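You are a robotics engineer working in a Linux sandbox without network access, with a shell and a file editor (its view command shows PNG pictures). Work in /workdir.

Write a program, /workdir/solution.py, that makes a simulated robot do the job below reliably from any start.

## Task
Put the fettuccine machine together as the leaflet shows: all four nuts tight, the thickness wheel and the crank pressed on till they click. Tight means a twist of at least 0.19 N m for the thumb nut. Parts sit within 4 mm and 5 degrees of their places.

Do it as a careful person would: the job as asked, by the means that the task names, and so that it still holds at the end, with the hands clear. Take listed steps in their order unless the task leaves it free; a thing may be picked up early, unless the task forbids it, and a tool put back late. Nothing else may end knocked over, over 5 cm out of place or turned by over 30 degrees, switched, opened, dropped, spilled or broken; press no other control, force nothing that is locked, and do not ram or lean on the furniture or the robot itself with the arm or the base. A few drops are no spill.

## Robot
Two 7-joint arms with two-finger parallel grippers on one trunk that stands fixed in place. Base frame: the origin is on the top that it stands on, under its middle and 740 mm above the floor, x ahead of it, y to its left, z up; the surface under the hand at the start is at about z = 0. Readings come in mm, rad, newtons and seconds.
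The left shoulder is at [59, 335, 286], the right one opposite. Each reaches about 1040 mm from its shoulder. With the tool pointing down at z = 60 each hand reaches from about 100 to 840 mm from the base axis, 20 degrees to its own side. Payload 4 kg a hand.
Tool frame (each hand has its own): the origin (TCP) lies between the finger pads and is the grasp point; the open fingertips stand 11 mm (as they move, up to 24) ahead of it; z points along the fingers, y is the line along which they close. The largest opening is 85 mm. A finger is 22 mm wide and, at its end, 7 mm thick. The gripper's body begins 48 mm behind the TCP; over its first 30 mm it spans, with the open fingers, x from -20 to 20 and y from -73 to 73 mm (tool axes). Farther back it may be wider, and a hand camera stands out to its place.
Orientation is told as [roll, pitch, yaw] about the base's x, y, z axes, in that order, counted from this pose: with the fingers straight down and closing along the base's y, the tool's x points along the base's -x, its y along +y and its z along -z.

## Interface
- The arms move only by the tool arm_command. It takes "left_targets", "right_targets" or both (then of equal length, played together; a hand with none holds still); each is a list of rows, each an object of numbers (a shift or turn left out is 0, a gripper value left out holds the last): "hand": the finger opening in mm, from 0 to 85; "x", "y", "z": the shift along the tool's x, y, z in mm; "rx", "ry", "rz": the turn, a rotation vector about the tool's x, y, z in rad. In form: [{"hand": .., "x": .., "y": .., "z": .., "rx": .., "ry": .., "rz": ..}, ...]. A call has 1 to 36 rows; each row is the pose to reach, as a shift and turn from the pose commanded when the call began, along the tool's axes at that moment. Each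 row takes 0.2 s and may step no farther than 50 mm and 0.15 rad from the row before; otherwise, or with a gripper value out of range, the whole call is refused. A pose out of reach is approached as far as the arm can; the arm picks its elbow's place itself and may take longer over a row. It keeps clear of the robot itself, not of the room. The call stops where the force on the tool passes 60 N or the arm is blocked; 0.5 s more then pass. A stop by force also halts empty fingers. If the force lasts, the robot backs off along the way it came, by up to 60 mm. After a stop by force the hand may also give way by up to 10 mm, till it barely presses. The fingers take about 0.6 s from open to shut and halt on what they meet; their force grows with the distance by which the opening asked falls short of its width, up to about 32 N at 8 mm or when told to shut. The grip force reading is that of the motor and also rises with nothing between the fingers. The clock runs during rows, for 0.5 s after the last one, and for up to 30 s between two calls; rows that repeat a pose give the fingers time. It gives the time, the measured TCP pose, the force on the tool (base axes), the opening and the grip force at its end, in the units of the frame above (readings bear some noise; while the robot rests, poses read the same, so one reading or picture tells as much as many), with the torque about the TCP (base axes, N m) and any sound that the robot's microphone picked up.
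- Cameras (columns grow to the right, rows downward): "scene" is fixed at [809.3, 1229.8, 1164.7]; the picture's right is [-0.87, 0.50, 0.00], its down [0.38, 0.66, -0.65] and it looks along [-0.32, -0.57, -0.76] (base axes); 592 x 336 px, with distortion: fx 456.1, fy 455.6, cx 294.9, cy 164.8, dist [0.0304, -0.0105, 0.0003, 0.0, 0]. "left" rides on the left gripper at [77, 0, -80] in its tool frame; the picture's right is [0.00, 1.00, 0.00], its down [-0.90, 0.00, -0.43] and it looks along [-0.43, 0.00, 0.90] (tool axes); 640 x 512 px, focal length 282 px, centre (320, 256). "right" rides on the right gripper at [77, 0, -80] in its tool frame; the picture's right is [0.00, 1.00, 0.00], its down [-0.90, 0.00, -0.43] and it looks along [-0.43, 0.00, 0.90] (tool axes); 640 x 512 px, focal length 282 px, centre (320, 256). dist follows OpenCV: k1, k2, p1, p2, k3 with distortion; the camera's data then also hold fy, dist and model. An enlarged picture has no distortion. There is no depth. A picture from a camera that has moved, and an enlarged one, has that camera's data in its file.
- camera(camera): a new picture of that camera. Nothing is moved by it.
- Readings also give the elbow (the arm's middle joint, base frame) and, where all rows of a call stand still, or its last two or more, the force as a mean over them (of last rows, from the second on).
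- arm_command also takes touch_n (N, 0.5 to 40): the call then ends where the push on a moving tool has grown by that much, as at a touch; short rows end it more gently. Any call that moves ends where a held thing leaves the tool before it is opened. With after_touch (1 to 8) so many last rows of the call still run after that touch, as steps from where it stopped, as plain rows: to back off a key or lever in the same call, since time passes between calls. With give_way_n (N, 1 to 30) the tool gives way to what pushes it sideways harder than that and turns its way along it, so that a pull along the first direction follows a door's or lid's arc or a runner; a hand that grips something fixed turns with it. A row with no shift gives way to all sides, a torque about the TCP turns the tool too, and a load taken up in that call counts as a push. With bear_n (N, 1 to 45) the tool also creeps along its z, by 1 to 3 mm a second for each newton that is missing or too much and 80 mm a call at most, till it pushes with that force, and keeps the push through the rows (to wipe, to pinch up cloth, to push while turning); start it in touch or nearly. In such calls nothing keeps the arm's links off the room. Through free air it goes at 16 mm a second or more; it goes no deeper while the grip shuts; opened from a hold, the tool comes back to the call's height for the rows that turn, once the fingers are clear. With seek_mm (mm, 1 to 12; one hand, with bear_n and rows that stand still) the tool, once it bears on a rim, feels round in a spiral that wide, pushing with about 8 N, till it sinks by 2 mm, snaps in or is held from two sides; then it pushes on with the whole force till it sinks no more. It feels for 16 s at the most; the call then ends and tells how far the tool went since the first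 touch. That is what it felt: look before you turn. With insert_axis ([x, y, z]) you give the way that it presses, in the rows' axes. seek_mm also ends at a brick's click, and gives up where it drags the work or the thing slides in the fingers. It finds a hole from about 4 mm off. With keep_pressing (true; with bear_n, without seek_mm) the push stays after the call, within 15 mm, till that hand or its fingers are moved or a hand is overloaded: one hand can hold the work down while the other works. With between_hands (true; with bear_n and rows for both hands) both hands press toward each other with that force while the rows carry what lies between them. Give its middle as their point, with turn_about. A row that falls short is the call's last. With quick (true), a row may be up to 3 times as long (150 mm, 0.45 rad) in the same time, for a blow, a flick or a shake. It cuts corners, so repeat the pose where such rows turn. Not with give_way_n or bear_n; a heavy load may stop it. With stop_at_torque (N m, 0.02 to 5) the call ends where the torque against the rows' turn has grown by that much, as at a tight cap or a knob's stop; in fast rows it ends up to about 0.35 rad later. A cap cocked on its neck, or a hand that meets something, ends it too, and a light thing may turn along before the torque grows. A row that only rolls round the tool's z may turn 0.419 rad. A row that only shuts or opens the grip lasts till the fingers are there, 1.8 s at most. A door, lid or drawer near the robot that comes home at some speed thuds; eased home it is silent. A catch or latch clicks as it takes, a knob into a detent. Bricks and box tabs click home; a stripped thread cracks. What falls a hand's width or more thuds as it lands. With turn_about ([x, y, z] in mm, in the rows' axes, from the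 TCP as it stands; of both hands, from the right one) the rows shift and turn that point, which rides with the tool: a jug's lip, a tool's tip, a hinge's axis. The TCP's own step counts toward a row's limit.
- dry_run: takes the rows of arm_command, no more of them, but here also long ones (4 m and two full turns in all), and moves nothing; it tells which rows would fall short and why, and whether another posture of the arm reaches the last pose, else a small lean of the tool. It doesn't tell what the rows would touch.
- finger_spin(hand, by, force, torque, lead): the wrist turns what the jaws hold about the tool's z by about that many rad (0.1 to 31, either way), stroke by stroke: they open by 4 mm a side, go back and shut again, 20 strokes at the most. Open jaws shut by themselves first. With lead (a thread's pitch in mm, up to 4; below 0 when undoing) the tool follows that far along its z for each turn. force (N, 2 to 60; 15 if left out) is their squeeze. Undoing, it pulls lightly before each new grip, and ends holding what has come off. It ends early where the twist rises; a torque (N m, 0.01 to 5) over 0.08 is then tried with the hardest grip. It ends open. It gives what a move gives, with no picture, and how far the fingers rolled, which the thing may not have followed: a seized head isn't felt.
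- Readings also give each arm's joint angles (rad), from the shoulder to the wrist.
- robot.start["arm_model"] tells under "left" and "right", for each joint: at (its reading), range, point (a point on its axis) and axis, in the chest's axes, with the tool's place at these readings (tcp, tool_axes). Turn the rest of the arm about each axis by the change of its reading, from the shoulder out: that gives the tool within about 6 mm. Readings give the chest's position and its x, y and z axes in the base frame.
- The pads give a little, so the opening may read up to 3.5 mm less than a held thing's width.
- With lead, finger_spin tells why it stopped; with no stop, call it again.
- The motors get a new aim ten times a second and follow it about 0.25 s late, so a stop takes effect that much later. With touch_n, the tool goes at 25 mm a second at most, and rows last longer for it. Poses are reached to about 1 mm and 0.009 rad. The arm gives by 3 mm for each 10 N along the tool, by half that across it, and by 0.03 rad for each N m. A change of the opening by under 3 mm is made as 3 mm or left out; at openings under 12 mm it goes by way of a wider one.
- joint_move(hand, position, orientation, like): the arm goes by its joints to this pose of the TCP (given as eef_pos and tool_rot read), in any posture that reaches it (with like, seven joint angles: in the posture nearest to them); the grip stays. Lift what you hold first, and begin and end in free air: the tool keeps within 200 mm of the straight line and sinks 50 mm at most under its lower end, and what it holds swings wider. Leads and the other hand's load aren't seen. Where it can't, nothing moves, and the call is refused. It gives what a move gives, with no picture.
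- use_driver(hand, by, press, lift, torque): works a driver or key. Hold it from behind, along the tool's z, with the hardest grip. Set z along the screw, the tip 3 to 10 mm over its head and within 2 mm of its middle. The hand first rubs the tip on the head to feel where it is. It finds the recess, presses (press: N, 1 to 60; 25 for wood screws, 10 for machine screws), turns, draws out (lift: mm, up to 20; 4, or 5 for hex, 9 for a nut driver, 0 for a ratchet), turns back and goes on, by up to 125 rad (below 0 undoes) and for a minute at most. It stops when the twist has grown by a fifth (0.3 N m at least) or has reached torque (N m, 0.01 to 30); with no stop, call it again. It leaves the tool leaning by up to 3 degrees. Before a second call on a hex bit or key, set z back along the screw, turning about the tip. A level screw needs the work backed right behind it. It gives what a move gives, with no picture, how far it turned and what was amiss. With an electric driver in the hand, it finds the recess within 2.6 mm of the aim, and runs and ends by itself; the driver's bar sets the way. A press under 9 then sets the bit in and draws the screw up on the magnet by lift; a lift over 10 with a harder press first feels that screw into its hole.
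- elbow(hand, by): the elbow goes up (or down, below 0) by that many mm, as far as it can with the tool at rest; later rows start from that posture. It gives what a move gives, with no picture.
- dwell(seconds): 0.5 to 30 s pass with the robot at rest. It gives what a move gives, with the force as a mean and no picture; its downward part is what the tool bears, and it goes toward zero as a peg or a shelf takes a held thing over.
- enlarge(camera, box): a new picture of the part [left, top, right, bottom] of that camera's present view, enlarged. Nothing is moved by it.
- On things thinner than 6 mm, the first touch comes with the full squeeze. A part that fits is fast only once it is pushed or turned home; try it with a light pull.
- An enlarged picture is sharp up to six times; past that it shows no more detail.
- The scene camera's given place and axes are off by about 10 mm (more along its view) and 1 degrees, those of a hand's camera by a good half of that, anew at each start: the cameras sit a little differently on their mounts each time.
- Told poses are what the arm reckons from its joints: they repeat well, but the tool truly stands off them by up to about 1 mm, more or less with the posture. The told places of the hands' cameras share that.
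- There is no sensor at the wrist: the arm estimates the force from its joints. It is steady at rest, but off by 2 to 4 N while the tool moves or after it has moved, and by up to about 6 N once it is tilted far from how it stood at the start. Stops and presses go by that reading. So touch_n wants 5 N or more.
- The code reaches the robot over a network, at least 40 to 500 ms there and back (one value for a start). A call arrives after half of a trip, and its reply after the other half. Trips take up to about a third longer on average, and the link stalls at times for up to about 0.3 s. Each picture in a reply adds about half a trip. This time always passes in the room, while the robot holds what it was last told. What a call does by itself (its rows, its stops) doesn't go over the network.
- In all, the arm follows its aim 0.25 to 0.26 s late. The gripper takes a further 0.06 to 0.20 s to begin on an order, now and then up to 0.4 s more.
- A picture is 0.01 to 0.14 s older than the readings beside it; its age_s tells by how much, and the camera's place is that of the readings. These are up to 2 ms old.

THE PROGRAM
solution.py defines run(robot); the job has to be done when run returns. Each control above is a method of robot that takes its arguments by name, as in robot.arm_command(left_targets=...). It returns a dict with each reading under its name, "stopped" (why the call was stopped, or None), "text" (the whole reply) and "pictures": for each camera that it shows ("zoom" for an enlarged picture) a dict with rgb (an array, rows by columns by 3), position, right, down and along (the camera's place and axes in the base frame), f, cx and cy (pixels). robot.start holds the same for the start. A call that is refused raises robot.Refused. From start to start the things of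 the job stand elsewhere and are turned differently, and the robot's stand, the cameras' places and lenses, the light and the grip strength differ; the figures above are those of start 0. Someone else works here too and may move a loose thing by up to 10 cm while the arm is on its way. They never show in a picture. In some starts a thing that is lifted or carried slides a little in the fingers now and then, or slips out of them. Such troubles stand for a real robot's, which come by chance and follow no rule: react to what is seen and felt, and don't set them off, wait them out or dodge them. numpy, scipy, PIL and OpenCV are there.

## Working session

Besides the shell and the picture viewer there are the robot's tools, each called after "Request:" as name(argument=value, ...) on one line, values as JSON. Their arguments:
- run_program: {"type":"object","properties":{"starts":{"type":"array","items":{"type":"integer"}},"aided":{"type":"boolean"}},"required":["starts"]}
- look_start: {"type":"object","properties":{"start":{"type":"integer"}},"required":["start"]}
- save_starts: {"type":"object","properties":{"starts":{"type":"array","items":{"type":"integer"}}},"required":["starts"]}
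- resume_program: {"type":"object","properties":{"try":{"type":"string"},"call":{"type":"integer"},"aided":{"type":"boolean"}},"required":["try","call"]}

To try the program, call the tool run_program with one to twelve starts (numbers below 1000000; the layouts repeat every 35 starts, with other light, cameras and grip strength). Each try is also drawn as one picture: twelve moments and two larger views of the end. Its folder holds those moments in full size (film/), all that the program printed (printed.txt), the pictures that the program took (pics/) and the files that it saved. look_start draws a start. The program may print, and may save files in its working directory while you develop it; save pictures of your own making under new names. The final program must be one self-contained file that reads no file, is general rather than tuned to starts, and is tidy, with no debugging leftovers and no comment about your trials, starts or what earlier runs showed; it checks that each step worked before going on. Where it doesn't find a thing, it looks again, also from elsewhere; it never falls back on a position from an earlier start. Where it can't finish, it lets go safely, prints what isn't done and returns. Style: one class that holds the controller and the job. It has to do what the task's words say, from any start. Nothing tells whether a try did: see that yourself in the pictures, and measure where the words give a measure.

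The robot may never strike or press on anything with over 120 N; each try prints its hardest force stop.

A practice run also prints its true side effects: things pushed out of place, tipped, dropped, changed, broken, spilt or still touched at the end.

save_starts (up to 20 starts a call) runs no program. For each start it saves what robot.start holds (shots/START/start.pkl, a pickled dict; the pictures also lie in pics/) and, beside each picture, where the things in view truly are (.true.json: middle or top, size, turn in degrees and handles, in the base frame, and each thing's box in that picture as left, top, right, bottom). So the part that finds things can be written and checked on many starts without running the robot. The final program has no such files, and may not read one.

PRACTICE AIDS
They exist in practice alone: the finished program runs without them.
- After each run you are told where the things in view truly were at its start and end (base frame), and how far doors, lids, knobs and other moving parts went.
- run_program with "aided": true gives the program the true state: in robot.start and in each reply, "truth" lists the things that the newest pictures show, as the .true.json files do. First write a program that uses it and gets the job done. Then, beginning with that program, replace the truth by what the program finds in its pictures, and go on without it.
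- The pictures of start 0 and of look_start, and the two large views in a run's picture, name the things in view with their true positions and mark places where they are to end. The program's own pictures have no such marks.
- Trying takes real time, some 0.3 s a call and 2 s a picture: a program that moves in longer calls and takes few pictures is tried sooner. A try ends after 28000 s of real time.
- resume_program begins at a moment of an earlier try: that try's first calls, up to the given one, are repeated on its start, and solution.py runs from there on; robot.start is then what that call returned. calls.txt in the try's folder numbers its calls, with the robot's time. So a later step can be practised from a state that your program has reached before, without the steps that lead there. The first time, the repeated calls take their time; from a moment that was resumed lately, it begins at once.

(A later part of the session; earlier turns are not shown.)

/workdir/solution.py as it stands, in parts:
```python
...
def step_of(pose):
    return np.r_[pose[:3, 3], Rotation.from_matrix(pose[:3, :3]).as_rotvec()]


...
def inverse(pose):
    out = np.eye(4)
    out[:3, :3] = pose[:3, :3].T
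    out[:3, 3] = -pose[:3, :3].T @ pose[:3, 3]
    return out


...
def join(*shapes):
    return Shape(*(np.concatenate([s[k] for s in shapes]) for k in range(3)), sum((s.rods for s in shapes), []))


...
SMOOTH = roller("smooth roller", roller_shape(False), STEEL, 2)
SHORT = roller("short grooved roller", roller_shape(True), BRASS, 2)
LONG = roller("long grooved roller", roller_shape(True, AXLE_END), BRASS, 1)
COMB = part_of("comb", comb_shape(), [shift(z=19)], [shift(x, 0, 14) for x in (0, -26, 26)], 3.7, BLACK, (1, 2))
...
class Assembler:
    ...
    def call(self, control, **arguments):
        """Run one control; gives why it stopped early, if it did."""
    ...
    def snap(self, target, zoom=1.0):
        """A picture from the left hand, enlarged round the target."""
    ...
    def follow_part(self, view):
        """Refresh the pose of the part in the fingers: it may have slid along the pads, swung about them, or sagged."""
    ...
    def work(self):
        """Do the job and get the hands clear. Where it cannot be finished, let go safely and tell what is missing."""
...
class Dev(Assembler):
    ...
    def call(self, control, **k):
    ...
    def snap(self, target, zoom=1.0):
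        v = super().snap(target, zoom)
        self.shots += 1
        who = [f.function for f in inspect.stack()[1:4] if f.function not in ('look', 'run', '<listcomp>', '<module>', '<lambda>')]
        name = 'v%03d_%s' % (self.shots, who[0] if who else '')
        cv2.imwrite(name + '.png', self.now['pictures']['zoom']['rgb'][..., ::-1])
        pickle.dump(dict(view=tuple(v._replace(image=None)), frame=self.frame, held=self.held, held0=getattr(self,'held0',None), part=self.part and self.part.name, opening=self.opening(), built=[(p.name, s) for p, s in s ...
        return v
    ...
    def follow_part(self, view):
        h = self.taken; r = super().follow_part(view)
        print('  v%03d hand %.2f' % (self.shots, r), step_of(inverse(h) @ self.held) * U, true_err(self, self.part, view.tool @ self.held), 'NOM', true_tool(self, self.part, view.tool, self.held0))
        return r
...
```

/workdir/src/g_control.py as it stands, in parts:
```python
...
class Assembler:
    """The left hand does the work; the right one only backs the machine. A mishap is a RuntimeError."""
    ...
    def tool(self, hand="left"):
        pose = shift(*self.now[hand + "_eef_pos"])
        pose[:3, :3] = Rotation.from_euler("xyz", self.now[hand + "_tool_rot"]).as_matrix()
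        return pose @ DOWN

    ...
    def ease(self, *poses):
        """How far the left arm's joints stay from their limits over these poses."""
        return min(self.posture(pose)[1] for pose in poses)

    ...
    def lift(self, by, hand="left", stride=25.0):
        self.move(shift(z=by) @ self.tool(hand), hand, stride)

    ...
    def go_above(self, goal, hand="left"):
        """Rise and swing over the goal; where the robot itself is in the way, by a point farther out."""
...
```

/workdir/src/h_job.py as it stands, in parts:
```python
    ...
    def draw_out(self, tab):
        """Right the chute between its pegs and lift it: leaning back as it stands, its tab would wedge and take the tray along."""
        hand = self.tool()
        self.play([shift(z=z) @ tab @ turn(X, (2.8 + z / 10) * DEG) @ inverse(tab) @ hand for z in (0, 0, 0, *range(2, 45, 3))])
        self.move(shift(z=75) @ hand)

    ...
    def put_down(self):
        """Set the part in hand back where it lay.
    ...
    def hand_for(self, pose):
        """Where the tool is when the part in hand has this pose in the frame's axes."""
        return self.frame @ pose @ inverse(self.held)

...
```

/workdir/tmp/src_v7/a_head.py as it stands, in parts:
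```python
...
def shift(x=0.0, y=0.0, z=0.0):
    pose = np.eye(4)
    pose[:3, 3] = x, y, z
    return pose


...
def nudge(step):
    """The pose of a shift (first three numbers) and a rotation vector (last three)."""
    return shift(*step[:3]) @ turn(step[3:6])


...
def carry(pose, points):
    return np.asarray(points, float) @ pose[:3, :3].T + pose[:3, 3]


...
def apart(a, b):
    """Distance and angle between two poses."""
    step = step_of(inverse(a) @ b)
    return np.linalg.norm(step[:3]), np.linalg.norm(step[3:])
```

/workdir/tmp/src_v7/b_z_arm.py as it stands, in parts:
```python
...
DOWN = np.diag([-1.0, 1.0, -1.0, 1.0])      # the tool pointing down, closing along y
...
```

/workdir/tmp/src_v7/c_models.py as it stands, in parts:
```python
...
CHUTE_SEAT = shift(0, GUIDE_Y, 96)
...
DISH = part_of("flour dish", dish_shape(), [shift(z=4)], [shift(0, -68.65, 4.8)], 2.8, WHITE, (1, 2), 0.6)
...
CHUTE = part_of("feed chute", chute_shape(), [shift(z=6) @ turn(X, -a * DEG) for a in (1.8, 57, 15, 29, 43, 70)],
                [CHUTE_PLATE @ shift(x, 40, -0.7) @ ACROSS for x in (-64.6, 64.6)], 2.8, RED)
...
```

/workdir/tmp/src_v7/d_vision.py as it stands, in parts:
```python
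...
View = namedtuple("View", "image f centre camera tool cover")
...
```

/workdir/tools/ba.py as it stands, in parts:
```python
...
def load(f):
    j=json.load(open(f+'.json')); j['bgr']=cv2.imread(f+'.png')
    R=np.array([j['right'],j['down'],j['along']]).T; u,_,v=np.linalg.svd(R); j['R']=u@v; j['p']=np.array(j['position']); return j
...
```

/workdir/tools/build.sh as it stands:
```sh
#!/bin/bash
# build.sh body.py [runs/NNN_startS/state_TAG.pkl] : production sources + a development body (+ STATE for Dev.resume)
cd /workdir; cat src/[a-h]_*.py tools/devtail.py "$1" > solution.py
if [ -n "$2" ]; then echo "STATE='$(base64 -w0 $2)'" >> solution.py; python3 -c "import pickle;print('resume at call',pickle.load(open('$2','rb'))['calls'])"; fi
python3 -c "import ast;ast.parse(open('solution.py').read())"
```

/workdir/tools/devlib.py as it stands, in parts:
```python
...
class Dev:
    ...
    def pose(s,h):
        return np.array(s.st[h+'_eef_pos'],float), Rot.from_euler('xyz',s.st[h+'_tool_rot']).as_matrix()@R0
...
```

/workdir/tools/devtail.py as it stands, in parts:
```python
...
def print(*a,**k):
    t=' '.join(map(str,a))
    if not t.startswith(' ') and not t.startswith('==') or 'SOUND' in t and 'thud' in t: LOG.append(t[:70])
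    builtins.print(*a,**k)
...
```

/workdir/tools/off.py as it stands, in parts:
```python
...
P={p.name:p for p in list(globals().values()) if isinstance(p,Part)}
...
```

```bash
cd /workdir && cat tools/off.py; cat tmp/t7.py; echo ------; cat tmp/t9.py; cat tools/log.sh; ls runs/036_start220 | head -30; grep -n "feed chute" runs/036_start2*/printed.txt | head -60
```

```text
exec(open('/workdir/tools/dv.py').read())
import time
src=open('src/g_control.py').read()+open('src/h_job.py').read(); exec(src)
P={p.name:p for p in list(globals().values()) if isinstance(p,Part)}
def A_of(v,d):
    A=Assembler.__new__(Assembler); A.frame=d['frame']; A.built=[(P[n],s) for n,s in d['built']]; A.part=P.get(d['part']); A.held=d['held']; A.doubts=[]; A.fallen=[]; A.taken=d.get('held0'); return A
U=np.array([1,1,1,1/DEG,1/DEG,1/DEG]); np.set_printoptions(precision=1)
def L(f):
    v,d=loadp(f); return v._replace(cover=moved(finger_shape(d['opening']),v.tool).solids),d
exec(open('tools/off.py').read())
import re
np.set_printoptions(precision=1,suppress=True,linewidth=200)
S=pickle.load(open('shots/0/start.pkl','rb')); M=S['arm_model']['left']; chest=shift(*S['chest position'])
print(np.array(M['range']).round(2).tolist())
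for run in sorted(glob.glob('runs/03[1236]_start*')):
    fs=sorted(glob.glob(run+'/v*.pkl'))
    for k,f in enumerate(fs[:-1]):
        if 'grips_true' not in f: continue
        d2=pickle.load(open(fs[k+1],'rb')); d=pickle.load(open(f,'rb'))
        if d2['part']!='feed chute' or 'aim' not in fs[k+1]: continue
        t0=View(*d['view']).tool.copy(); t0[2,3]=250; t1=View(*d2['view']).tool
        q0,e0=arm_posture(M,inverse(chest)@t0); q1,e1=arm_posture(M,inverse(chest)@t1)
        A=A_of(None,d2); mach=A.machine(); low=1e9; hit=[]; xm=0
        for t in np.linspace(0,1,41):
            T=chest@arm_chain(M,q0+t*(q1-q0))[0]; body=moved(CHUTE.shape,T@d2['held0'])
            z=body.points[:,2].min()
            if z<low: low,at=z,T[:3,3]
            if clash(body,mach,0): hit.append(round(t,2))
        txt=open(run+'/printed.txt').read()
        n=int(f.split('/v')[1][:3])
        h=re.findall(r'v%03d hand.*'%(n+1),txt)[0][5:15]
        print(run[5:].ljust(12),t0[:2,3].round(),h,'dq',q1-q0,'low %.0f'%low,at.round(),'ease %.2f %.2f'%(e0,e1),hit[:3])
------
exec(open('tools/off.py').read())
import collections
np.set_printoptions(precision=1,suppress=True,linewidth=200)
S=pickle.load(open('shots/0/start.pkl','rb')); M=S['arm_model']['left']; chest=shift(*S['chest position'])
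R=collections.defaultdict(list)
for run in sorted(glob.glob('runs/036_start*'))+['runs/031_start13','runs/032_start14','runs/032_start15','runs/031_start6']:
    fs=sorted(glob.glob(run+'/v*.pkl'))
    for k,f in enumerate(fs[:-1]):
        if not('grips_true' in f or 'pick' in f) or 'aim' not in fs[k+1]: continue
        d2=pickle.load(open(fs[k+1],'rb')); d=pickle.load(open(f,'rb')); part=P[d2['part']]
        row=[]
        for H in (250,280,320):
            t0=View(*d['view']).tool.copy(); t0[2,3]=H; t1=View(*d2['view']).tool.copy(); t1[2,3]=max(H,t1[2,3])
            q0,e0=arm_posture(M,inverse(chest)@t0); q1,e1=arm_posture(M,inverse(chest)@t1)
            low=1e9
            for t in np.linspace(0,1,13):
                T=chest@arm_chain(M,q0+t*(q1-q0))[0]; p=carry(T@d2['held0'],part.shape.points)
                near=np.abs(carry(inverse(d2['frame']),p)[:,:2]).max(1)<125
                if near.any(): low=min(low,p[near,2].min())
            row+=[low,min(e0,e1)]
        R[part.name].append(row)
for n,r in R.items():
    r=np.array(r); print(n.ljust(22),len(r),'low',[np.sort(r[:,c])[:4].round().tolist() for c in (0,2,4)],'ease',r[:,1::2].min(0).round(2).tolist())
#!/bin/bash
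# log.sh NNN S from [to] : lines of the printed log between marks
f=/workdir/runs/$1_start$2/printed.txt
awk -v a="== MARK $3" -v b="== MARK ${4:-zz}" 'index($0,a)==1{p=1} index($0,b)==1{p=0} p' $f | grep -v '^-----' | sed -e 's/ (the readings are from after the.*\[/ [/; s/ (the readings.*//; s/  */ /g; s/TRUE-EST/T/; s/-0\. /0 /g; s/0\. /0 /g' | cut -c1-150
calls.txt
film
film.png
pics
printed.txt
solution.py
v001_find_frame.pkl
v001_find_frame.png
v002_calibrate.pkl
v002_calibrate.png
v003_calibrate.pkl
v003_calibrate.png
v004_calibrate.pkl
v004_calibrate.png
v005_survey.pkl
v005_survey.png
v006_survey.pkl
v006_survey.png
v007_find_frame.pkl
v007_find_frame.png
v008_find_frame.pkl
v008_find_frame.png
v009_find.pkl
v009_find.png
v010_pick.pkl
v010_pick.png
v011_grips_true.pkl
v011_grips_true.png
v012_aim.pkl
v012_aim.png
runs/036_start211/printed.txt:12:  v014 spot feed chute 0.56 [239.1  15.4   7.2] [-1.5 -1.3 83.6] 
runs/036_start211/printed.txt:109:== MARK 13 feed chute call 566 t 1949.8
runs/036_start211/printed.txt:110:  v089 spot feed chute 0.66 [238.9  18.3   6.5] [-1.5 -1.3 83.6] 
runs/036_start211/printed.txt:114:  v094 inspect feed chute 0.84 [-1.1 -0.1  0.9 -1.7  0.  -0. ] 
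runs/036_start212/printed.txt:13:  v016 spot feed chute 0.74 [247.8   6.2   6.9] [-1.4 -1.4 91.8] 
runs/036_start212/printed.txt:108:== MARK 13 feed chute call 574 t 2149.5
runs/036_start212/printed.txt:109:  v088 spot feed chute 0.73 [247.3   6.1   6.7] [-1.4 -1.4 91.8] 
runs/036_start212/printed.txt:114:  v093 inspect feed chute 0.84 [-0.2 -0.1  0.7 -1.6  0.  -0. ] 
runs/036_start218/printed.txt:12:  v015 spot feed chute 0.56 [240.6  22.1   6.9] [-1.4 -1.4 89. ] 
runs/036_start218/printed.txt:111:== MARK 13 feed chute call 570 t 2028.0
runs/036_start218/printed.txt:112:  v089 spot feed chute 0.70 [240.3  24.7   6.2] [-1.4 -1.4 89.1] 
runs/036_start218/printed.txt:116:  v094 inspect feed chute 0.78 [-0.2 -0.1  0.9 -1.6 -0.1  0.1] 
runs/036_start220/printed.txt:16:  v015 spot feed chute 0.69 [155.9  10.1   6.7] [-1.5 -1.3 83.6] 
runs/036_start220/printed.txt:171:== MARK 13 feed chute call 724 t 2605.9
runs/036_start220/printed.txt:172:  v115 spot feed chute 0.70 [156.2   9.5   6.5] [-1.5 -1.3 83.7] 
runs/036_start220/printed.txt:176:feed chute: it has turned in the fingers
runs/036_start220/printed.txt:177:  v119 spot feed chute 0.44 [192.4 712.6   1.8] [-44.  -45.1  83. ] 
runs/036_start220/printed.txt:179:feed chute: it is no longer where it was
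runs/036_start220/printed.txt:180:  v121 spot feed chute 0.36 [191.  711.5   0.9] [-44.  -45.1  83. ] 
runs/036_start220/printed.txt:182:feed chute: it is no longer where it was
runs/036_start220/printed.txt:183:  v123 spot feed chute 0.22 [136.1 721.    8.2] [-11.8  11.8 -89.3] 
runs/036_start220/printed.txt:184:  v124 spot feed chute 0.20 [179.7 773.8   5.1] [  -0.7   65.5 -166.4] 
runs/036_start220/printed.txt:185:  v125 spot feed chute 0.11 [181.4 631.7  16.8] [-28.9   2.9 -11.2] 
runs/036_start220/printed.txt:186:  v126 spot feed chute 0.27 [407.4 736.9   4.1] [-33.5 -33.8  85.8] 
runs/036_start220/printed.txt:187:  v127 spot feed chute 0.19 [318.2 975.6   5.9] [-14.1   6.2 -47.4] 
runs/036_start220/printed.txt:188:  v128 spot feed chute 0.21 [337.3 435.6  17.6] [  -2.5   84.5 -155.6] 
runs/036_start220/printed.txt:189:  v129 spot feed chute 0.00 [220. 300.   0.] [0. 0. 0.] 
runs/036_start220/printed.txt:190:  v130 spot feed chute 0.31 [354.2 265.5 135.8] [-57.   -2.7   4.9] 
runs/036_start220/printed.txt:191:  v131 spot feed chute 0.30 [346.5 265.7 142.5] [-1.8 -0.1  5.6] 
runs/036_start220/printed.txt:192:  v132 spot feed chute 0.00 [420. 300.   0.] [0. 0. 0.] 
runs/036_start220/printed.txt:193:  v133 spot feed chute 0.20 [350.2 148.3   4.2] [-44.3 -44.6  82.2] 
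runs/036_start220/printed.txt:194:  v134 spot feed chute 0.15 [401.6  33.4   3.1] [-57.   -0.5   0.8] 
runs/036_start220/printed.txt:195:  v135 spot feed chute 0.18 [242.9 -81.7   4.7] [ 1.7 -1.  -5.6] 
runs/036_start220/printed.txt:196:  v136 spot feed chute 0.18 [318.7 -29.8   5. ] [-55.6 -52.2  74.5] 
runs/036_start220/printed.txt:197:  v137 spot feed chute 0.35 [195.  733.9   8.2] [-1.4 -1.4 91.3] 
runs/036_start220/printed.txt:199:feed chute: it is no longer where it was
runs/036_start220/printed.txt:200:  v139 spot feed chute 0.24 [172.3 710.2   3.8] [-44.  -45.1  83. ] 
runs/036_start220/printed.txt:201:  v140 spot feed chute 0.22 [196.  736.4   5.6] [-45.1 -43.3  79.7] 
runs/036_start220/printed.txt:202:  v141 spot feed chute 0.12 [182.5 629.6  17.3] [-28.9   2.6 -10.2] 
runs/036_start220/printed.txt:203:  v142 spot feed chute 0.26 [407.4 736.6   4.1] [-33.6 -33.7  85.6] 
runs/036_start220/printed.txt:204:  v143 spot feed chute 0.21 [177.3 770.4   5.7] [ -5.9 -82.4 151.7] 
runs/036_start220/printed.txt:205:  v144 spot feed chute 0.16 [339.4 438.9  17.4] [  -1.8   43.9 -169.8] 
runs/036_start220/printed.txt:206:  v145 spot feed chute 0.12 [313.9 979.8   5.9] [-27.2  12.4 -48.1] 
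runs/036_start220/printed.txt:207:  v146 spot feed chute 0.31 [354.  265.7 135.4] [-57.   -2.7   4.9] 
runs/036_start220/printed.txt:208:  v147 spot feed chute 0.31 [359.3 265.7 140.7] [-70.   -3.1   4.4] 
runs/036_start220/printed.txt:209:  v148 spot feed chute 0.00 [220. 300.   0.] [0. 0. 0.] 
runs/036_start220/printed.txt:210:  v149 spot feed chute 0.00 [420. 300.   0.] [0. 0. 0.] 
runs/036_start220/printed.txt:211:  v150 spot feed chute 0.18 [177.9 161.8   6.4] [-1.8  0.1 -7.8] 
runs/036_start220/printed.txt:212:  v151 spot feed chute 0.00 [420. 100.   0.] [0. 0. 0.] 
runs/036_start220/printed.txt:213:  v152 spot feed chute 0.18 [245.  -81.    4.9] [ 2.  -0.9 -5.6] 
runs/036_start220/printed.txt:214:  v153 spot feed chute 0.20 [354.5 -56.8   5.9] [-53.9 -55.1  78.7] 
runs/036_start220/printed.txt:215:  v154 spot feed chute 0.33 [195.1 727.7   9.4] [-1.4 -1.4 91.3] 
runs/036_start220/printed.txt:217:feed chute: it is no longer where it was
runs/036_start220/printed.txt:218:  v156 spot feed chute 0.24 [136.1 712.6   8.7] [-11.8  11.7 -89.1] 
runs/036_start220/printed.txt:219:  v157 spot feed chute 0.34 [172.6 712.4   2.9] [-53.8 -55.2  78.8] 
runs/036_start220/printed.txt:220:  v158 spot feed chute 0.20 [148.2 702.4   5.9] [ -1.4   1.4 -88.7] 
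runs/036_start220/printed.txt:221:  v159 spot feed chute 0.14 [184.2 632.   17.4] [-28.9   2.1  -8.1] 
runs/036_start220/printed.txt:222:  v160 spot feed chute 0.26 [407.5 736.6   4.1] [-33.5 -33.8  85.7] 
runs/036_start220/printed.txt:223:  v161 spot feed chute 0.23 [177.  774.2   6.3] [  -0.6   65.6 -166.6] 
runs/036_start220/printed.txt:224:  v162 spot feed chute 0.18 [326.7 433.1  17.4] [  -3.6   83.8 -154.4] 
```

```bash
cd /workdir && cat tools/devtail.py tmp/full.py
```

```text
import json, pickle, inspect, base64
np.set_printoptions(suppress=True, precision=1, linewidth=200, legacy='1.25')
U = np.array([1, 1, 1, 1 / DEG, 1 / DEG, 1 / DEG])
def true_of(A, name):
    return [t for t in A.now.get('truth') or [] if name in t['name']]
def true_err(A, part, pose):
    ts = true_of(A, part.name.split()[-1] if 'roller' not in part.name else part.name)
    c = carry(pose, (part.shape.points.min(0) + part.shape.points.max(0)) / 2)
    if not ts: return ''
    t = min(ts, key=lambda t: np.linalg.norm(c - t['centre']))
    return 'TRUE-EST %s tilt %s' % (t['centre'] - c, t.get('tilt'))
def true_tool(A, part, tool, held):
    ts = true_of(A, part.name.split()[-1] if 'roller' not in part.name else part.name)
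    c = carry(tool @ held, (part.shape.points.min(0) + part.shape.points.max(0)) / 2)
    if not ts: return ''
    t = min(ts, key=lambda t: np.linalg.norm(c - t['centre']))
    return tool[:3, :3].T @ (t['centre'] - c)
class Dev(Assembler):
    def pick(self, *a):
        super().pick(*a); self.held0 = self.held
    seen = {}
    trace = []
    def watch(self):
        if self.frame is None or not self.now.get('truth'): return
        fr = true_of(self, 'frame')
        if not fr: return
        F = inverse(flat(*fr[0]['centre'][:2], 0, fr[0]['yaw'] * DEG) @ shift(20.5)); self.seen = dict(self.seen)
        for k, (p, s) in enumerate(self.built):
            ts = true_of(self, p.name)
            c = carry(s, (p.shape.points.min(0) + p.shape.points.max(0)) / 2)
            if not ts: continue
            q = min((carry(F, t['centre']) for t in ts), key=lambda q: np.linalg.norm(q - c))
            if np.linalg.norm(q - c) > 24 and len(ts) < sum(b is p for b, _ in self.built): continue
            if k in self.seen and np.linalg.norm(q - self.seen[k]) > 3.5 and np.linalg.norm(self.seen[k] - c) < 24 and np.linalg.norm(q - c) < 60:
                print('   [%d] MOVED' % self.calls, p.name, q - c, [f.function for f in inspect.stack()[2:6]], 'tool', carry(F, self.tool()[:3, 3]), self.opening())
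            if k not in self.seen or np.linalg.norm(q - self.seen[k]) > 3.5: self.seen[k] = q
    shots = 0
    calls = 0
    def call(self, control, **k):
        self.calls += 1; p0 = self.tool()[:3, 3]; t0 = self.now['time']
        try: return super().call(control, **k)
        except self.robot.Refused as e: print('   [%d] REFUSED' % self.calls, control, e, k.get('position'), self.tool()[:3, 3]); raise
        finally:
            t = self.now['text']; r = self.now['stopped']; self.watch(); self.trace.append((self.tool()[:3, 3], np.array(self.now['left_ft_force']))); del self.trace[:-40]
            s = [l for l in t.split('\n') if any(w in l.lower() for w in ('heard', 'sound', 'click', 'thud', 'crack'))]
            if s: print('   [%d] SOUND' % self.calls, s)
            if 'seek_mm' in k: print('   [%d] SEEK' % self.calls, r, '|', [l for l in t.split('\n') if ':' not in l[:22] or 'seek' in l][:3], self.tool()[:3, 3] - p0, self.now['left_ft_force'], 'dt %.1f' % (self.now['time'] - t0))
            if r and 'as much as was asked' not in r: print('   [%d] STOP' % self.calls, control, r[:110], self.tool()[:3, 3])
    def snap(self, target, zoom=1.0):
        v = super().snap(target, zoom)
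        self.shots += 1
        who = [f.function for f in inspect.stack()[1:4] if f.function not in ('look', 'run', '<listcomp>', '<module>', '<lambda>')]
        name = 'v%03d_%s' % (self.shots, who[0] if who else '')
        cv2.imwrite(name + '.png', self.now['pictures']['zoom']['rgb'][..., ::-1])
        pickle.dump(dict(view=tuple(v._replace(image=None)), frame=self.frame, held=self.held, held0=getattr(self,'held0',None), part=self.part and self.part.name, opening=self.opening(), built=[(p.name, s) for p, s in self.built], truth=self.now.get('truth'), target=target), open(name + '.pkl', 'wb'))
        return v
    def spot(self, view, part, *a, **k):
        r = super().spot(view, part, *a, **k)
        print('  v%03d spot %s %.2f' % (self.shots, part.name, r[0]), r[1][:3, 3], step_of(r[1])[3:] / DEG, true_err(self, part, r[1]))
        return r
    def follow_part(self, view):
        h = self.taken; r = super().follow_part(view)
        print('  v%03d hand %.2f' % (self.shots, r), step_of(inverse(h) @ self.held) * U, true_err(self, self.part, view.tool @ self.held), 'NOM', true_tool(self, self.part, view.tool, self.held0))
        return r
    def follow_frame(self, view):
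        f = self.frame; r = super().follow_frame(view)
        e = (step_of(inverse(f) @ self.frame) * U)[[0, 1, 2, 5]]
        if not r or abs(e).max() > 1.2: print('  v%03d frame' % self.shots, r, e)
        return r
    def feel(self, goal, hand='left', *a, **k):
        r = super().feel(goal, hand, *a, **k)
        if r > 1.5: print('  [%d] feel left %.1f' % (self.calls, r), inspect.stack()[1].function, self.now[hand + '_ft_force'])
        return r
    def inspect(self, part, seat):
        r = super().inspect(part, seat)
        print('  v%03d inspect %s %.2f' % (self.shots, part.name, r[0]), r[1] * U, true_err(self, part, self.frame @ seat))
        return r
    def install(self, part, seat, *a):
        self.mark('%02d' % len(self.built), part.name); super().install(part, seat, *a)
    def tighten_nut(self, seat, step):
        y = lambda: [t['yaw'] for t in true_of(self, 'nut') if np.linalg.norm(carry(self.frame, seat[:3, 3]) - t['centre']) < 25]
        a = y(); c = self.calls; r = super().tighten_nut(seat, step); print('   tighten', r, a, y(), 'calls', self.calls - c); return r
    def press(self, d):
        p = self.tool()[:3, 3]; c = self.calls; self.trace = []; r = super().press(d); print('   trace', ' '.join('%.1f/%.0f' % (d @ (q - p), -d @ f) for q, f in self.trace)); print('   press', self.clicked, self.calls - c, self.now['left_ft_force'], self.now['right_ft_force'], 'opening', self.opening(), 'moved', self.tool()[:3, 3] - p); return r
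    def grips_true(self, *a):
        r = super().grips_true(*a)
        if not r: print('  v%03d grip is off' % self.shots)
        return r
    def calibrate(self):
        super().calibrate(); print('  mount', step_of(self.mount) * U, self.frame[:2, 3], [(t['centre'], t['yaw']) for t in true_of(self, 'frame')])
    def find_frame(self):
        r = super().find_frame(); print('  v%03d found frame' % self.shots, self.frame[:2, 3], '%.1f' % (yaw_of(self.frame) / DEG)); return r
    def mark(self, tag, note=''):
        print('== MARK', tag, note, 'call', self.calls, 't', self.now['time'])
    @classmethod
    def resume(cls, robot, blob, calls=None):
        A = cls.__new__(cls); A.part = None; A.clicked = False; A.__dict__.update(pickle.loads(base64.b64decode(blob))); A.robot = robot; A.fallen = []; A.mishaps = (RuntimeError, robot.Refused); A.now = dict(robot.start)
        parts = {p.name: p for p in globals().values() if isinstance(p, Part)}
        A.built = [(parts[n], q) for n, q in A.built]; A.part = parts.get(A.part); A.calls = calls or A.calls
        return A
_align = align
def align(views, part, pose, others=NO_SOLIDS, *a):
    r = _align(views, part, pose, others, *a)
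    if len(views) > 1: print('       hover', step_of(inverse(pose) @ r) * U, 'z %.1f' % r[2, 3], ['%.2f' % likeness(v, part, r, others) for v in views])
    return r

import builtins
LOG=[]
def print(*a,**k):
    t=' '.join(map(str,a))
    if not t.startswith(' ') and not t.startswith('==') or 'SOUND' in t and 'thud' in t: LOG.append(t[:70])
    builtins.print(*a,**k)
def finish():
    builtins.print(' '*2400); builtins.print(' | '.join(LOG)[-700:])
def run(robot):
    A=Dev(robot)
    A.work()
    finish()
```

```bash
cd /workdir
cat > tmp/t20.py <<'EOF'
exec(open('tools/off.py').read())
np.set_printoptions(precision=2,suppress=True,linewidth=200)
S=pickle.load(open('shots/0/start.pkl','rb'))
class Mock:
    class Refused(Exception): pass
    def __init__(s,tool,opening):
        s.start=S; s.T=tool.copy(); s.o=opening; s.log=[]; s.block=None
    def reply(s,stopped=None):
        return dict(left_eef_pos=s.T[:3,3].tolist(),left_tool_rot=Rotation.from_matrix((s.T@DOWN)[:3,:3]).as_euler('xyz').tolist(),left_gripper_width=s.o,text='',stopped=stopped)
    def arm_command(s,left_targets,**o):
        T0=s.T.copy(); prev=np.zeros(6); assert 1<=len(left_targets)<=36
        for r in left_targets:
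            p=np.array([r[k] for k in ('x','y','z','rx','ry','rz')])
            d=apart(nudge(prev),nudge(p)); assert d[0]<=50 and d[1]<=0.15,(d)
            prev=p; s.T=T0@nudge(p); s.log.append(s.T.copy())
            if 'hand' in r: s.o=max(r['hand'],2.8)
            if s.block and 'touch_n' in o and s.block(s.T): return s.reply('touch')
        return s.reply()
    def joint_move(s,hand,position,orientation,like):
        s.T=shift(*position); s.T[:3,:3]=Rotation.from_euler('xyz',orientation).as_matrix(); s.T=s.T@DOWN; s.log.append(s.T.copy()); return s.reply()
for run in sorted(glob.glob('runs/03[1236]_start*')):
    fs=sorted(glob.glob(run+'/v*.pkl'))
    for k,f in enumerate(fs[:-1]):
        if 'grips_true' not in f: continue
        d2=pickle.load(open(fs[k+1],'rb')); d=pickle.load(open(f,'rb'))
        if d2['part']!='feed chute' or 'aim' not in fs[k+1]: continue
        t0=View(*d['view']).tool.copy()
        R=Mock(t0,2.8); A=Assembler(R); A.now.update(R.reply()); A.frame=d2['frame']; A.built=[(P[n],s) for n,s in d2['built']]
        A.part=CHUTE; A.taken=A.held=d2['held0']; pose=t0@A.held; A.origin=pose; A.places={DISH.name:np.array([250.,700,0])}
        if pose[2,2]>0.98: A.draw_out(pose@shift(z=12))
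        else: A.lift(40,stride=12)
        e1=A.ease(*R.log[::3]); n=len(R.log)
        tabs=np.array([carry(T@A.held,(0,0,0)) for T in R.log]); 
        A.go_above(A.hand_for(shift(z=52)@CHUTE_SEAT)); e2=A.ease(*R.log[n:]); n=len(R.log)
        A.put_down(); e3=A.ease(*R.log[n:][::3])
        low=min(carry(T@d2['held0'],CHUTE.shape.points)[:,2].min() for T in R.log[n:])
        print(run[5:].ljust(12),t0[:3,3].round(),'up %.2f'%pose[2,2],'ease0 %.2f draw %.2f above %.2f putdown %.2f'%(A.ease(t0),e1,e2,e3),'low %.1f'%low,'tab',(tabs[0]-pose[:3,3]).round(1), A.places[CHUTE.name].round())
EOF
time python3 tmp/t20.py
```

```text
031_start11  [ 156. -105.   85.] up 1.00 ease0 0.84 draw 0.66 above 0.28 putdown 0.61 low 3.2 tab [-0.6 -0.  -0. ] [200. 700.   0.]
031_start13  [270. 660.  40.] up 0.54 ease0 0.36 draw 0.37 above 0.25 putdown 0.61 low 3.2 tab [0.  0.  6.3] [200. 700.   0.]
031_start21  [189. -28.  86.] up 1.00 ease0 0.79 draw 0.60 above 0.25 putdown 0.61 low 3.2 tab [-0.6  0.1 -0. ] [200. 700.   0.]
031_start24  [131. -21.  85.] up 1.00 ease0 0.72 draw 0.71 above 0.27 putdown 0.61 low 3.2 tab [-0.6  0.1 -0. ] [200. 700.   0.]
031_start30  [ 133. -101.   86.] up 1.00 ease0 0.88 draw 0.71 above 0.27 putdown 0.61 low 3.2 tab [-0.6 -0.  -0. ] [200. 700.   0.]
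031_start32  [147. -49.  37.] up 0.54 ease0 0.41 draw 0.42 above 0.25 putdown 0.61 low 3.2 tab [0.  0.  6.3] [200. 700.   0.]
031_start34  [208. -54.  85.] up 1.00 ease0 0.80 draw 0.61 above 0.26 putdown 0.61 low 3.2 tab [-0.6  0.  -0. ] [200. 700.   0.]
031_start6   [ 142. -139.   86.] up 1.00 ease0 0.81 draw 0.63 above 0.25 putdown 0.61 low 3.2 tab [-0.6 -0.  -0. ] [200. 700.   0.]
031_start9   [225. -54.  84.] up 1.00 ease0 0.69 draw 0.50 above 0.23 putdown 0.61 low 3.2 tab [-0.6  0.1 -0. ] [200. 700.   0.]
032_start1   [128. -60.  37.] up 0.54 ease0 0.49 draw 0.50 above 0.25 putdown 0.61 low 3.2 tab [0.  0.  6.3] [200. 700.   0.]
032_start10  [132. -54.  86.] up 1.00 ease0 0.83 draw 0.66 above 0.25 putdown 0.61 low 3.2 tab [-0.6  0.1 -0. ] [200. 700.   0.]
032_start12  [174. -70.  39.] up 0.54 ease0 0.55 draw 0.55 above 0.24 putdown 0.61 low 3.2 tab [0.  0.  6.3] [200. 700.   0.]
032_start14  [78. 76. 38.] up 0.54 ease0 0.06 draw 0.07 above 0.11 putdown 0.67 low 3.2 tab [0.  0.  6.3] [300. 700.   0.]
032_start15  [169. -13.  43.] up 0.34 ease0 0.21 draw 0.21 above 0.24 putdown 0.61 low 3.2 tab [0.  0.  6.3] [200. 700.   0.]
032_start16  [264. -58.  85.] up 1.00 ease0 0.75 draw 0.56 above 0.27 putdown 0.61 low 3.2 tab [-0.6 -0.1 -0. ] [200. 700.   0.]
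032_start17  [138. -67.  37.] up 0.52 ease0 0.60 draw 0.60 above 0.26 putdown 0.61 low 3.2 tab [0.  0.  6.3] [200. 700.   0.]
032_start18  [234. -31.  86.] up 1.00 ease0 0.68 draw 0.48 above 0.21 putdown 0.61 low 3.2 tab [-0.6  0.1 -0. ] [200. 700.   0.]
032_start19  [200. -68.  90.] up 0.94 ease0 0.77 draw 0.78 above 0.26 putdown 0.61 low 3.2 tab [0.  0.  6.3] [200. 700.   0.]
032_start2   [124. -62.  37.] up 0.54 ease0 0.48 draw 0.48 above 0.26 putdown 0.61 low 3.2 tab [0.  0.  6.3] [200. 700.   0.]
032_start22  [147. -96.  86.] up 1.00 ease0 0.78 draw 0.60 above 0.25 putdown 0.61 low 3.2 tab [-0.6  0.1 -0. ] [200. 700.   0.]
032_start8   [226. -41.  85.] up 1.00 ease0 0.77 draw 0.57 above 0.25 putdown 0.61 low 3.2 tab [-0.6  0.  -0. ] [200. 700.   0.]
033_start0   [240. -48.  85.] up 1.00 ease0 0.75 draw 0.55 above 0.26 putdown 0.61 low 3.2 tab [-0.6 -0.  -0. ] [200. 700.   0.]
033_start20  [180. -87.  85.] up 1.00 ease0 0.69 draw 0.49 above 0.23 putdown 0.61 low 3.2 tab [-0.6  0.1 -0. ] [200. 700.   0.]
033_start23  [222. -43.  85.] up 1.00 ease0 0.66 draw 0.45 above 0.18 putdown 0.61 low 3.2 tab [-0.6  0.1 -0. ] [200. 700.   0.]
033_start25  [232. -59.  85.] up 1.00 ease0 0.71 draw 0.52 above 0.25 putdown 0.61 low 3.2 tab [-0.6  0.  -0. ] [200. 700.   0.]
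033_start27  [198. -97.  85.] up 1.00 ease0 0.66 draw 0.46 above 0.21 putdown 0.61 low 3.2 tab [-0.6  0.1 -0. ] [200. 700.   0.]
033_start28  [242. -59.  84.] up 1.00 ease0 0.72 draw 0.53 above 0.25 putdown 0.61 low 3.2 tab [-0.6 -0.  -0. ] [200. 700.   0.]
033_start29  [231. -41.  85.] up 1.00 ease0 0.75 draw 0.55 above 0.25 putdown 0.61 low 3.2 tab [-0.6  0.  -0. ] [200. 700.   0.]
033_start31  [226. -25.  85.] up 1.00 ease0 0.76 draw 0.56 above 0.25 putdown 0.61 low 3.2 tab [-0.6  0.  -0. ] [200. 700.   0.]
033_start33  [249. -53.  86.] up 1.00 ease0 0.70 draw 0.51 above 0.25 putdown 0.61 low 3.2 tab [-0.6  0.  -0. ] [200. 700.   0.]
033_start4   [196. -83.  85.] up 1.00 ease0 0.68 draw 0.49 above 0.23 putdown 0.61 low 3.2 tab [-0.6  0.1 -0. ] [200. 700.   0.]
036_start211 [217. -44.  85.] up 1.00 ease0 0.72 draw 0.53 above 0.25 putdown 0.61 low 3.2 tab [-0.6  0.1 -0. ] [200. 700.   0.]
036_start212 [235. -59.  84.] up 1.00 ease0 0.75 draw 0.56 above 0.26 putdown 0.61 low 3.2 tab [-0.6 -0.  -0. ] [200. 700.   0.]
036_start218 [224. -40.  84.] up 1.00 ease0 0.77 draw 0.58 above 0.25 putdown 0.61 low 3.2 tab [-0.6  0.  -0. ] [200. 700.   0.]
036_start220 [135. -53.  85.] up 1.00 ease0 0.82 draw 0.67 above 0.27 putdown 0.61 low 3.2 tab [-0.6  0.1 -0. ] [200. 700.   0.]
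036_start222 [244. -49.  85.] up 1.00 ease0 0.73 draw 0.54 above 0.25 putdown 0.61 low 3.2 tab [-0.6 -0.  -0. ] [200. 700.   0.]
036_start223 [269. 659.  40.] up 0.54 ease0 0.36 draw 0.36 above 0.25 putdown 0.61 low 3.2 tab [-0.  -0.   6.3] [200. 700.   0.]
036_start224 [149. -52.  86.] up 1.00 ease0 0.79 draw 0.70 above 0.26 putdown 0.61 low 3.2 tab [-0.6  0.  -0. ] [200. 700.   0.]
036_start225 [238. -18.  85.] up 1.00 ease0 0.66 draw 0.45 above 0.18 putdown 0.61 low 3.2 tab [-0.6  0.1 -0. ] [200. 700.   0.]
036_start226 [259. -80.  85.] up 1.00 ease0 0.75 draw 0.57 above 0.28 putdown 0.61 low 3.2 tab [-0.6 -0.1 -0. ] [200. 700.   0.]
036_start227 [225. -68.  84.] up 1.00 ease0 0.76 draw 0.58 above 0.26 putdown 0.61 low 3.2 tab [-0.6 -0.  -0. ] [200. 700.   0.]
036_start228 [236. -29.  84.] up 1.00 ease0 0.69 draw 0.49 above 0.22 putdown 0.61 low 3.2 tab [-0.6  0.1 -0. ] [200. 700.   0.]
036_start229 [225. -38.  85.] up 1.00 ease0 0.80 draw 0.61 above 0.26 putdown 0.61 low 3.2 tab [-0.6 -0.  -0. ] [200. 700.   0.]
real	0m20.055s
user	0m19.853s
sys	0m0.216s
```

```bash
cd /workdir && grep "== MARK" runs/036_start220/printed.txt runs/036_start224/printed.txt | cut -c1-100; python3 - <<'EOF'
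import json,glob
t=json.load(open(glob.glob('shots/10/**/*scene*.true.json',recursive=True)[0]))
for x in (t if isinstance(t,list) else t.get('things',t)): print(x if not isinstance(x,dict) else {k:x[k] for k in x if k in('name','centre','yaw','size','tilt')})
EOF
nproc
```

```text
runs/036_start220/printed.txt:== MARK 00 flour dish call 44 t 135.9
runs/036_start220/printed.txt:== MARK 01 smooth roller call 87 t 242.9
runs/036_start220/printed.txt:== MARK 02 smooth roller call 119 t 310.6
runs/036_start220/printed.txt:== MARK 03 short grooved roller call 152 t 379.8
runs/036_start220/printed.txt:== MARK 04 long grooved roller call 183 t 460.9
runs/036_start220/printed.txt:== MARK 05 comb call 214 t 537.6
runs/036_start220/printed.txt:== MARK 06 bearing bar call 388 t 972.3
runs/036_start220/printed.txt:== MARK 07 bearing bar call 421 t 1035.1
runs/036_start220/printed.txt:== MARK 08 thumb nut call 454 t 1097.3
runs/036_start220/printed.txt:== MARK 09 thumb nut call 525 t 1492.5
runs/036_start220/printed.txt:== MARK 10 thumb nut call 577 t 1826.2
runs/036_start220/printed.txt:== MARK 11 thumb nut call 629 t 2167.4
runs/036_start220/printed.txt:== MARK 12 thickness wheel call 680 t 2507.2
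runs/036_start220/printed.txt:== MARK 13 feed chute call 724 t 2605.9
runs/036_start224/printed.txt:== MARK 00 flour dish call 41 t 123.5
runs/036_start224/printed.txt:== MARK 01 smooth roller call 83 t 205.7
runs/036_start224/printed.txt:== MARK 02 smooth roller call 115 t 263.8
runs/036_start224/printed.txt:== MARK 03 short grooved roller call 148 t 324.6
runs/036_start224/printed.txt:== MARK 04 long grooved roller call 179 t 394.5
runs/036_start224/printed.txt:== MARK 05 comb call 210 t 462.1
runs/036_start224/printed.txt:== MARK 06 bearing bar call 243 t 527.0
runs/036_start224/printed.txt:== MARK 07 bearing bar call 293 t 636.8
runs/036_start224/printed.txt:== MARK 08 thumb nut call 326 t 692.1
runs/036_start224/printed.txt:== MARK 09 thumb nut call 378 t 1008.9
runs/036_start224/printed.txt:== MARK 10 thumb nut call 431 t 1335.3
runs/036_start224/printed.txt:== MARK 11 thumb nut call 483 t 1628.4
runs/036_start224/printed.txt:== MARK 12 thickness wheel call 534 t 1956.6
runs/036_start224/printed.txt:== MARK 13 feed chute call 579 t 2043.8
{'name': 'pasta machine frame', 'centre': [266.0, 337.0, 75.0], 'size': [238.0, 190.0, 150.0], 'yaw': 113.0, 'tilt': 0}
{'name': 'long grooved roller', 'centre': [274.0, 7.0, 24.0], 'size': [25.0, 25.0, 211.0], 'yaw': 169.0, 'tilt': 90}
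{'name': 'short grooved roller', 'centre': [366.0, -16.0, 24.0], 'size': [25.0, 25.0, 188.0], 'yaw': 168.0, 'tilt': 90}
{'name': 'smooth roller', 'centre': [319.0, -10.0, 24.0], 'size': [25.0, 25.0, 188.0], 'yaw': 168.0, 'tilt': 90}
{'name': 'smooth roller', 'centre': [226.0, 1.0, 24.0], 'size': [25.0, 25.0, 188.0], 'yaw': 168.0, 'tilt': 90}
{'name': 'scraper comb', 'centre': [186.0, 6.0, 32.0], 'size': [188.0, 8.0, 26.0], 'yaw': 83.0, 'tilt': 0}
{'name': 'feed chute', 'centre': [126.0, 13.0, 51.0], 'size': [150.0, 59.0, 90.0], 'yaw': 83.0, 'tilt': 2}
{'name': 'flour dish', 'centre': [179.0, 712.0, 13.0], 'size': [130.0, 140.0, 18.0], 'yaw': -172.0, 'tilt': 0}
{'name': 'bearing bar', 'centre': [207.0, 545.0, 11.0], 'size': [22.0, 184.0, 14.0], 'yaw': 90.0, 'tilt': 0}
{'name': 'bearing bar', 'centre': [207.0, 600.0, 11.0], 'size': [22.0, 184.0, 14.0], 'yaw': 90.0, 'tilt': 0}
{'name': 'thumb nut', 'centre': [330.0, 545.0, 13.0], 'size': [25.0, 25.0, 17.0], 'yaw': 90.0, 'tilt': 0}
{'name': 'thumb nut', 'centre': [330.0, 600.0, 13.0], 'size': [25.0, 25.0, 17.0], 'yaw': 90.0, 'tilt': 0}
{'name': 'thumb nut', 'centre': [382.0, 545.0, 13.0], 'size': [25.0, 25.0, 17.0], 'yaw': 90.0, 'tilt': 0}
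{'name': 'thumb nut', 'centre': [382.0, 600.0, 13.0], 'size': [25.0, 25.0, 17.0], 'yaw': 90.0, 'tilt': 0}
{'name': 'thickness wheel', 'centre': [370.0, 765.0, 14.0], 'size': [31.0, 31.0, 20.0], 'yaw': 90.0, 'tilt': 0}
{'name': 'hand crank', 'centre': [348.0, 690.0, 14.0], 'size': [89.0, 19.0, 84.0], 'yaw': 180.0, 'tilt': 90}
2
```

```bash
cd /workdir && cat > tmp/chute.py <<'EOF'

import builtins
LOG=[]
def print(*a,**k):
    t=' '.join(map(str,a))
    if not t.startswith(' ') and not t.startswith('==') or 'SOUND' in t and 'thud' in t: LOG.append(t[:70])
    builtins.print(*a,**k)
def finish():
    builtins.print(' '*2400); builtins.print(' | '.join(LOG)[-500:])
class Quick(Dev):
    tested = False
    def steps(self):
        for s in super().steps():
            if s[0] in (DISH, SMOOTH, SHORT, LONG, COMB, CHUTE): yield s
    def find(self, part):
        self.looks = max(self.looks, 27)
        return super().find(part)
    def draw_out(self, tab):
        f0 = np.array(self.now['left_ft_force']); super().draw_out(tab)
        self.call('dwell', seconds=0.5); print('drawn out, force change', np.array(self.now['left_ft_force']) - f0)
    def set_chute(self, seat):
        if not self.tested:
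            self.tested = True
            self.go_above(self.hand_for(shift(z=52) @ seat))
            s = self.follow_part(self.snap((self.tool() @ self.held)[:3, 3], 1.1))
            print('chute in hand %.2f' % s, step_of(inverse(self.taken) @ self.held) * U)
            self.put_down()
            raise RuntimeError('test put down')
        super().set_chute(seat)
def run(robot):
    A=Quick(robot)
    A.work()
    finish()
EOF
tools/build.sh tmp/chute.py && python3 -c "
import solution"
```

```text
(no output)
```

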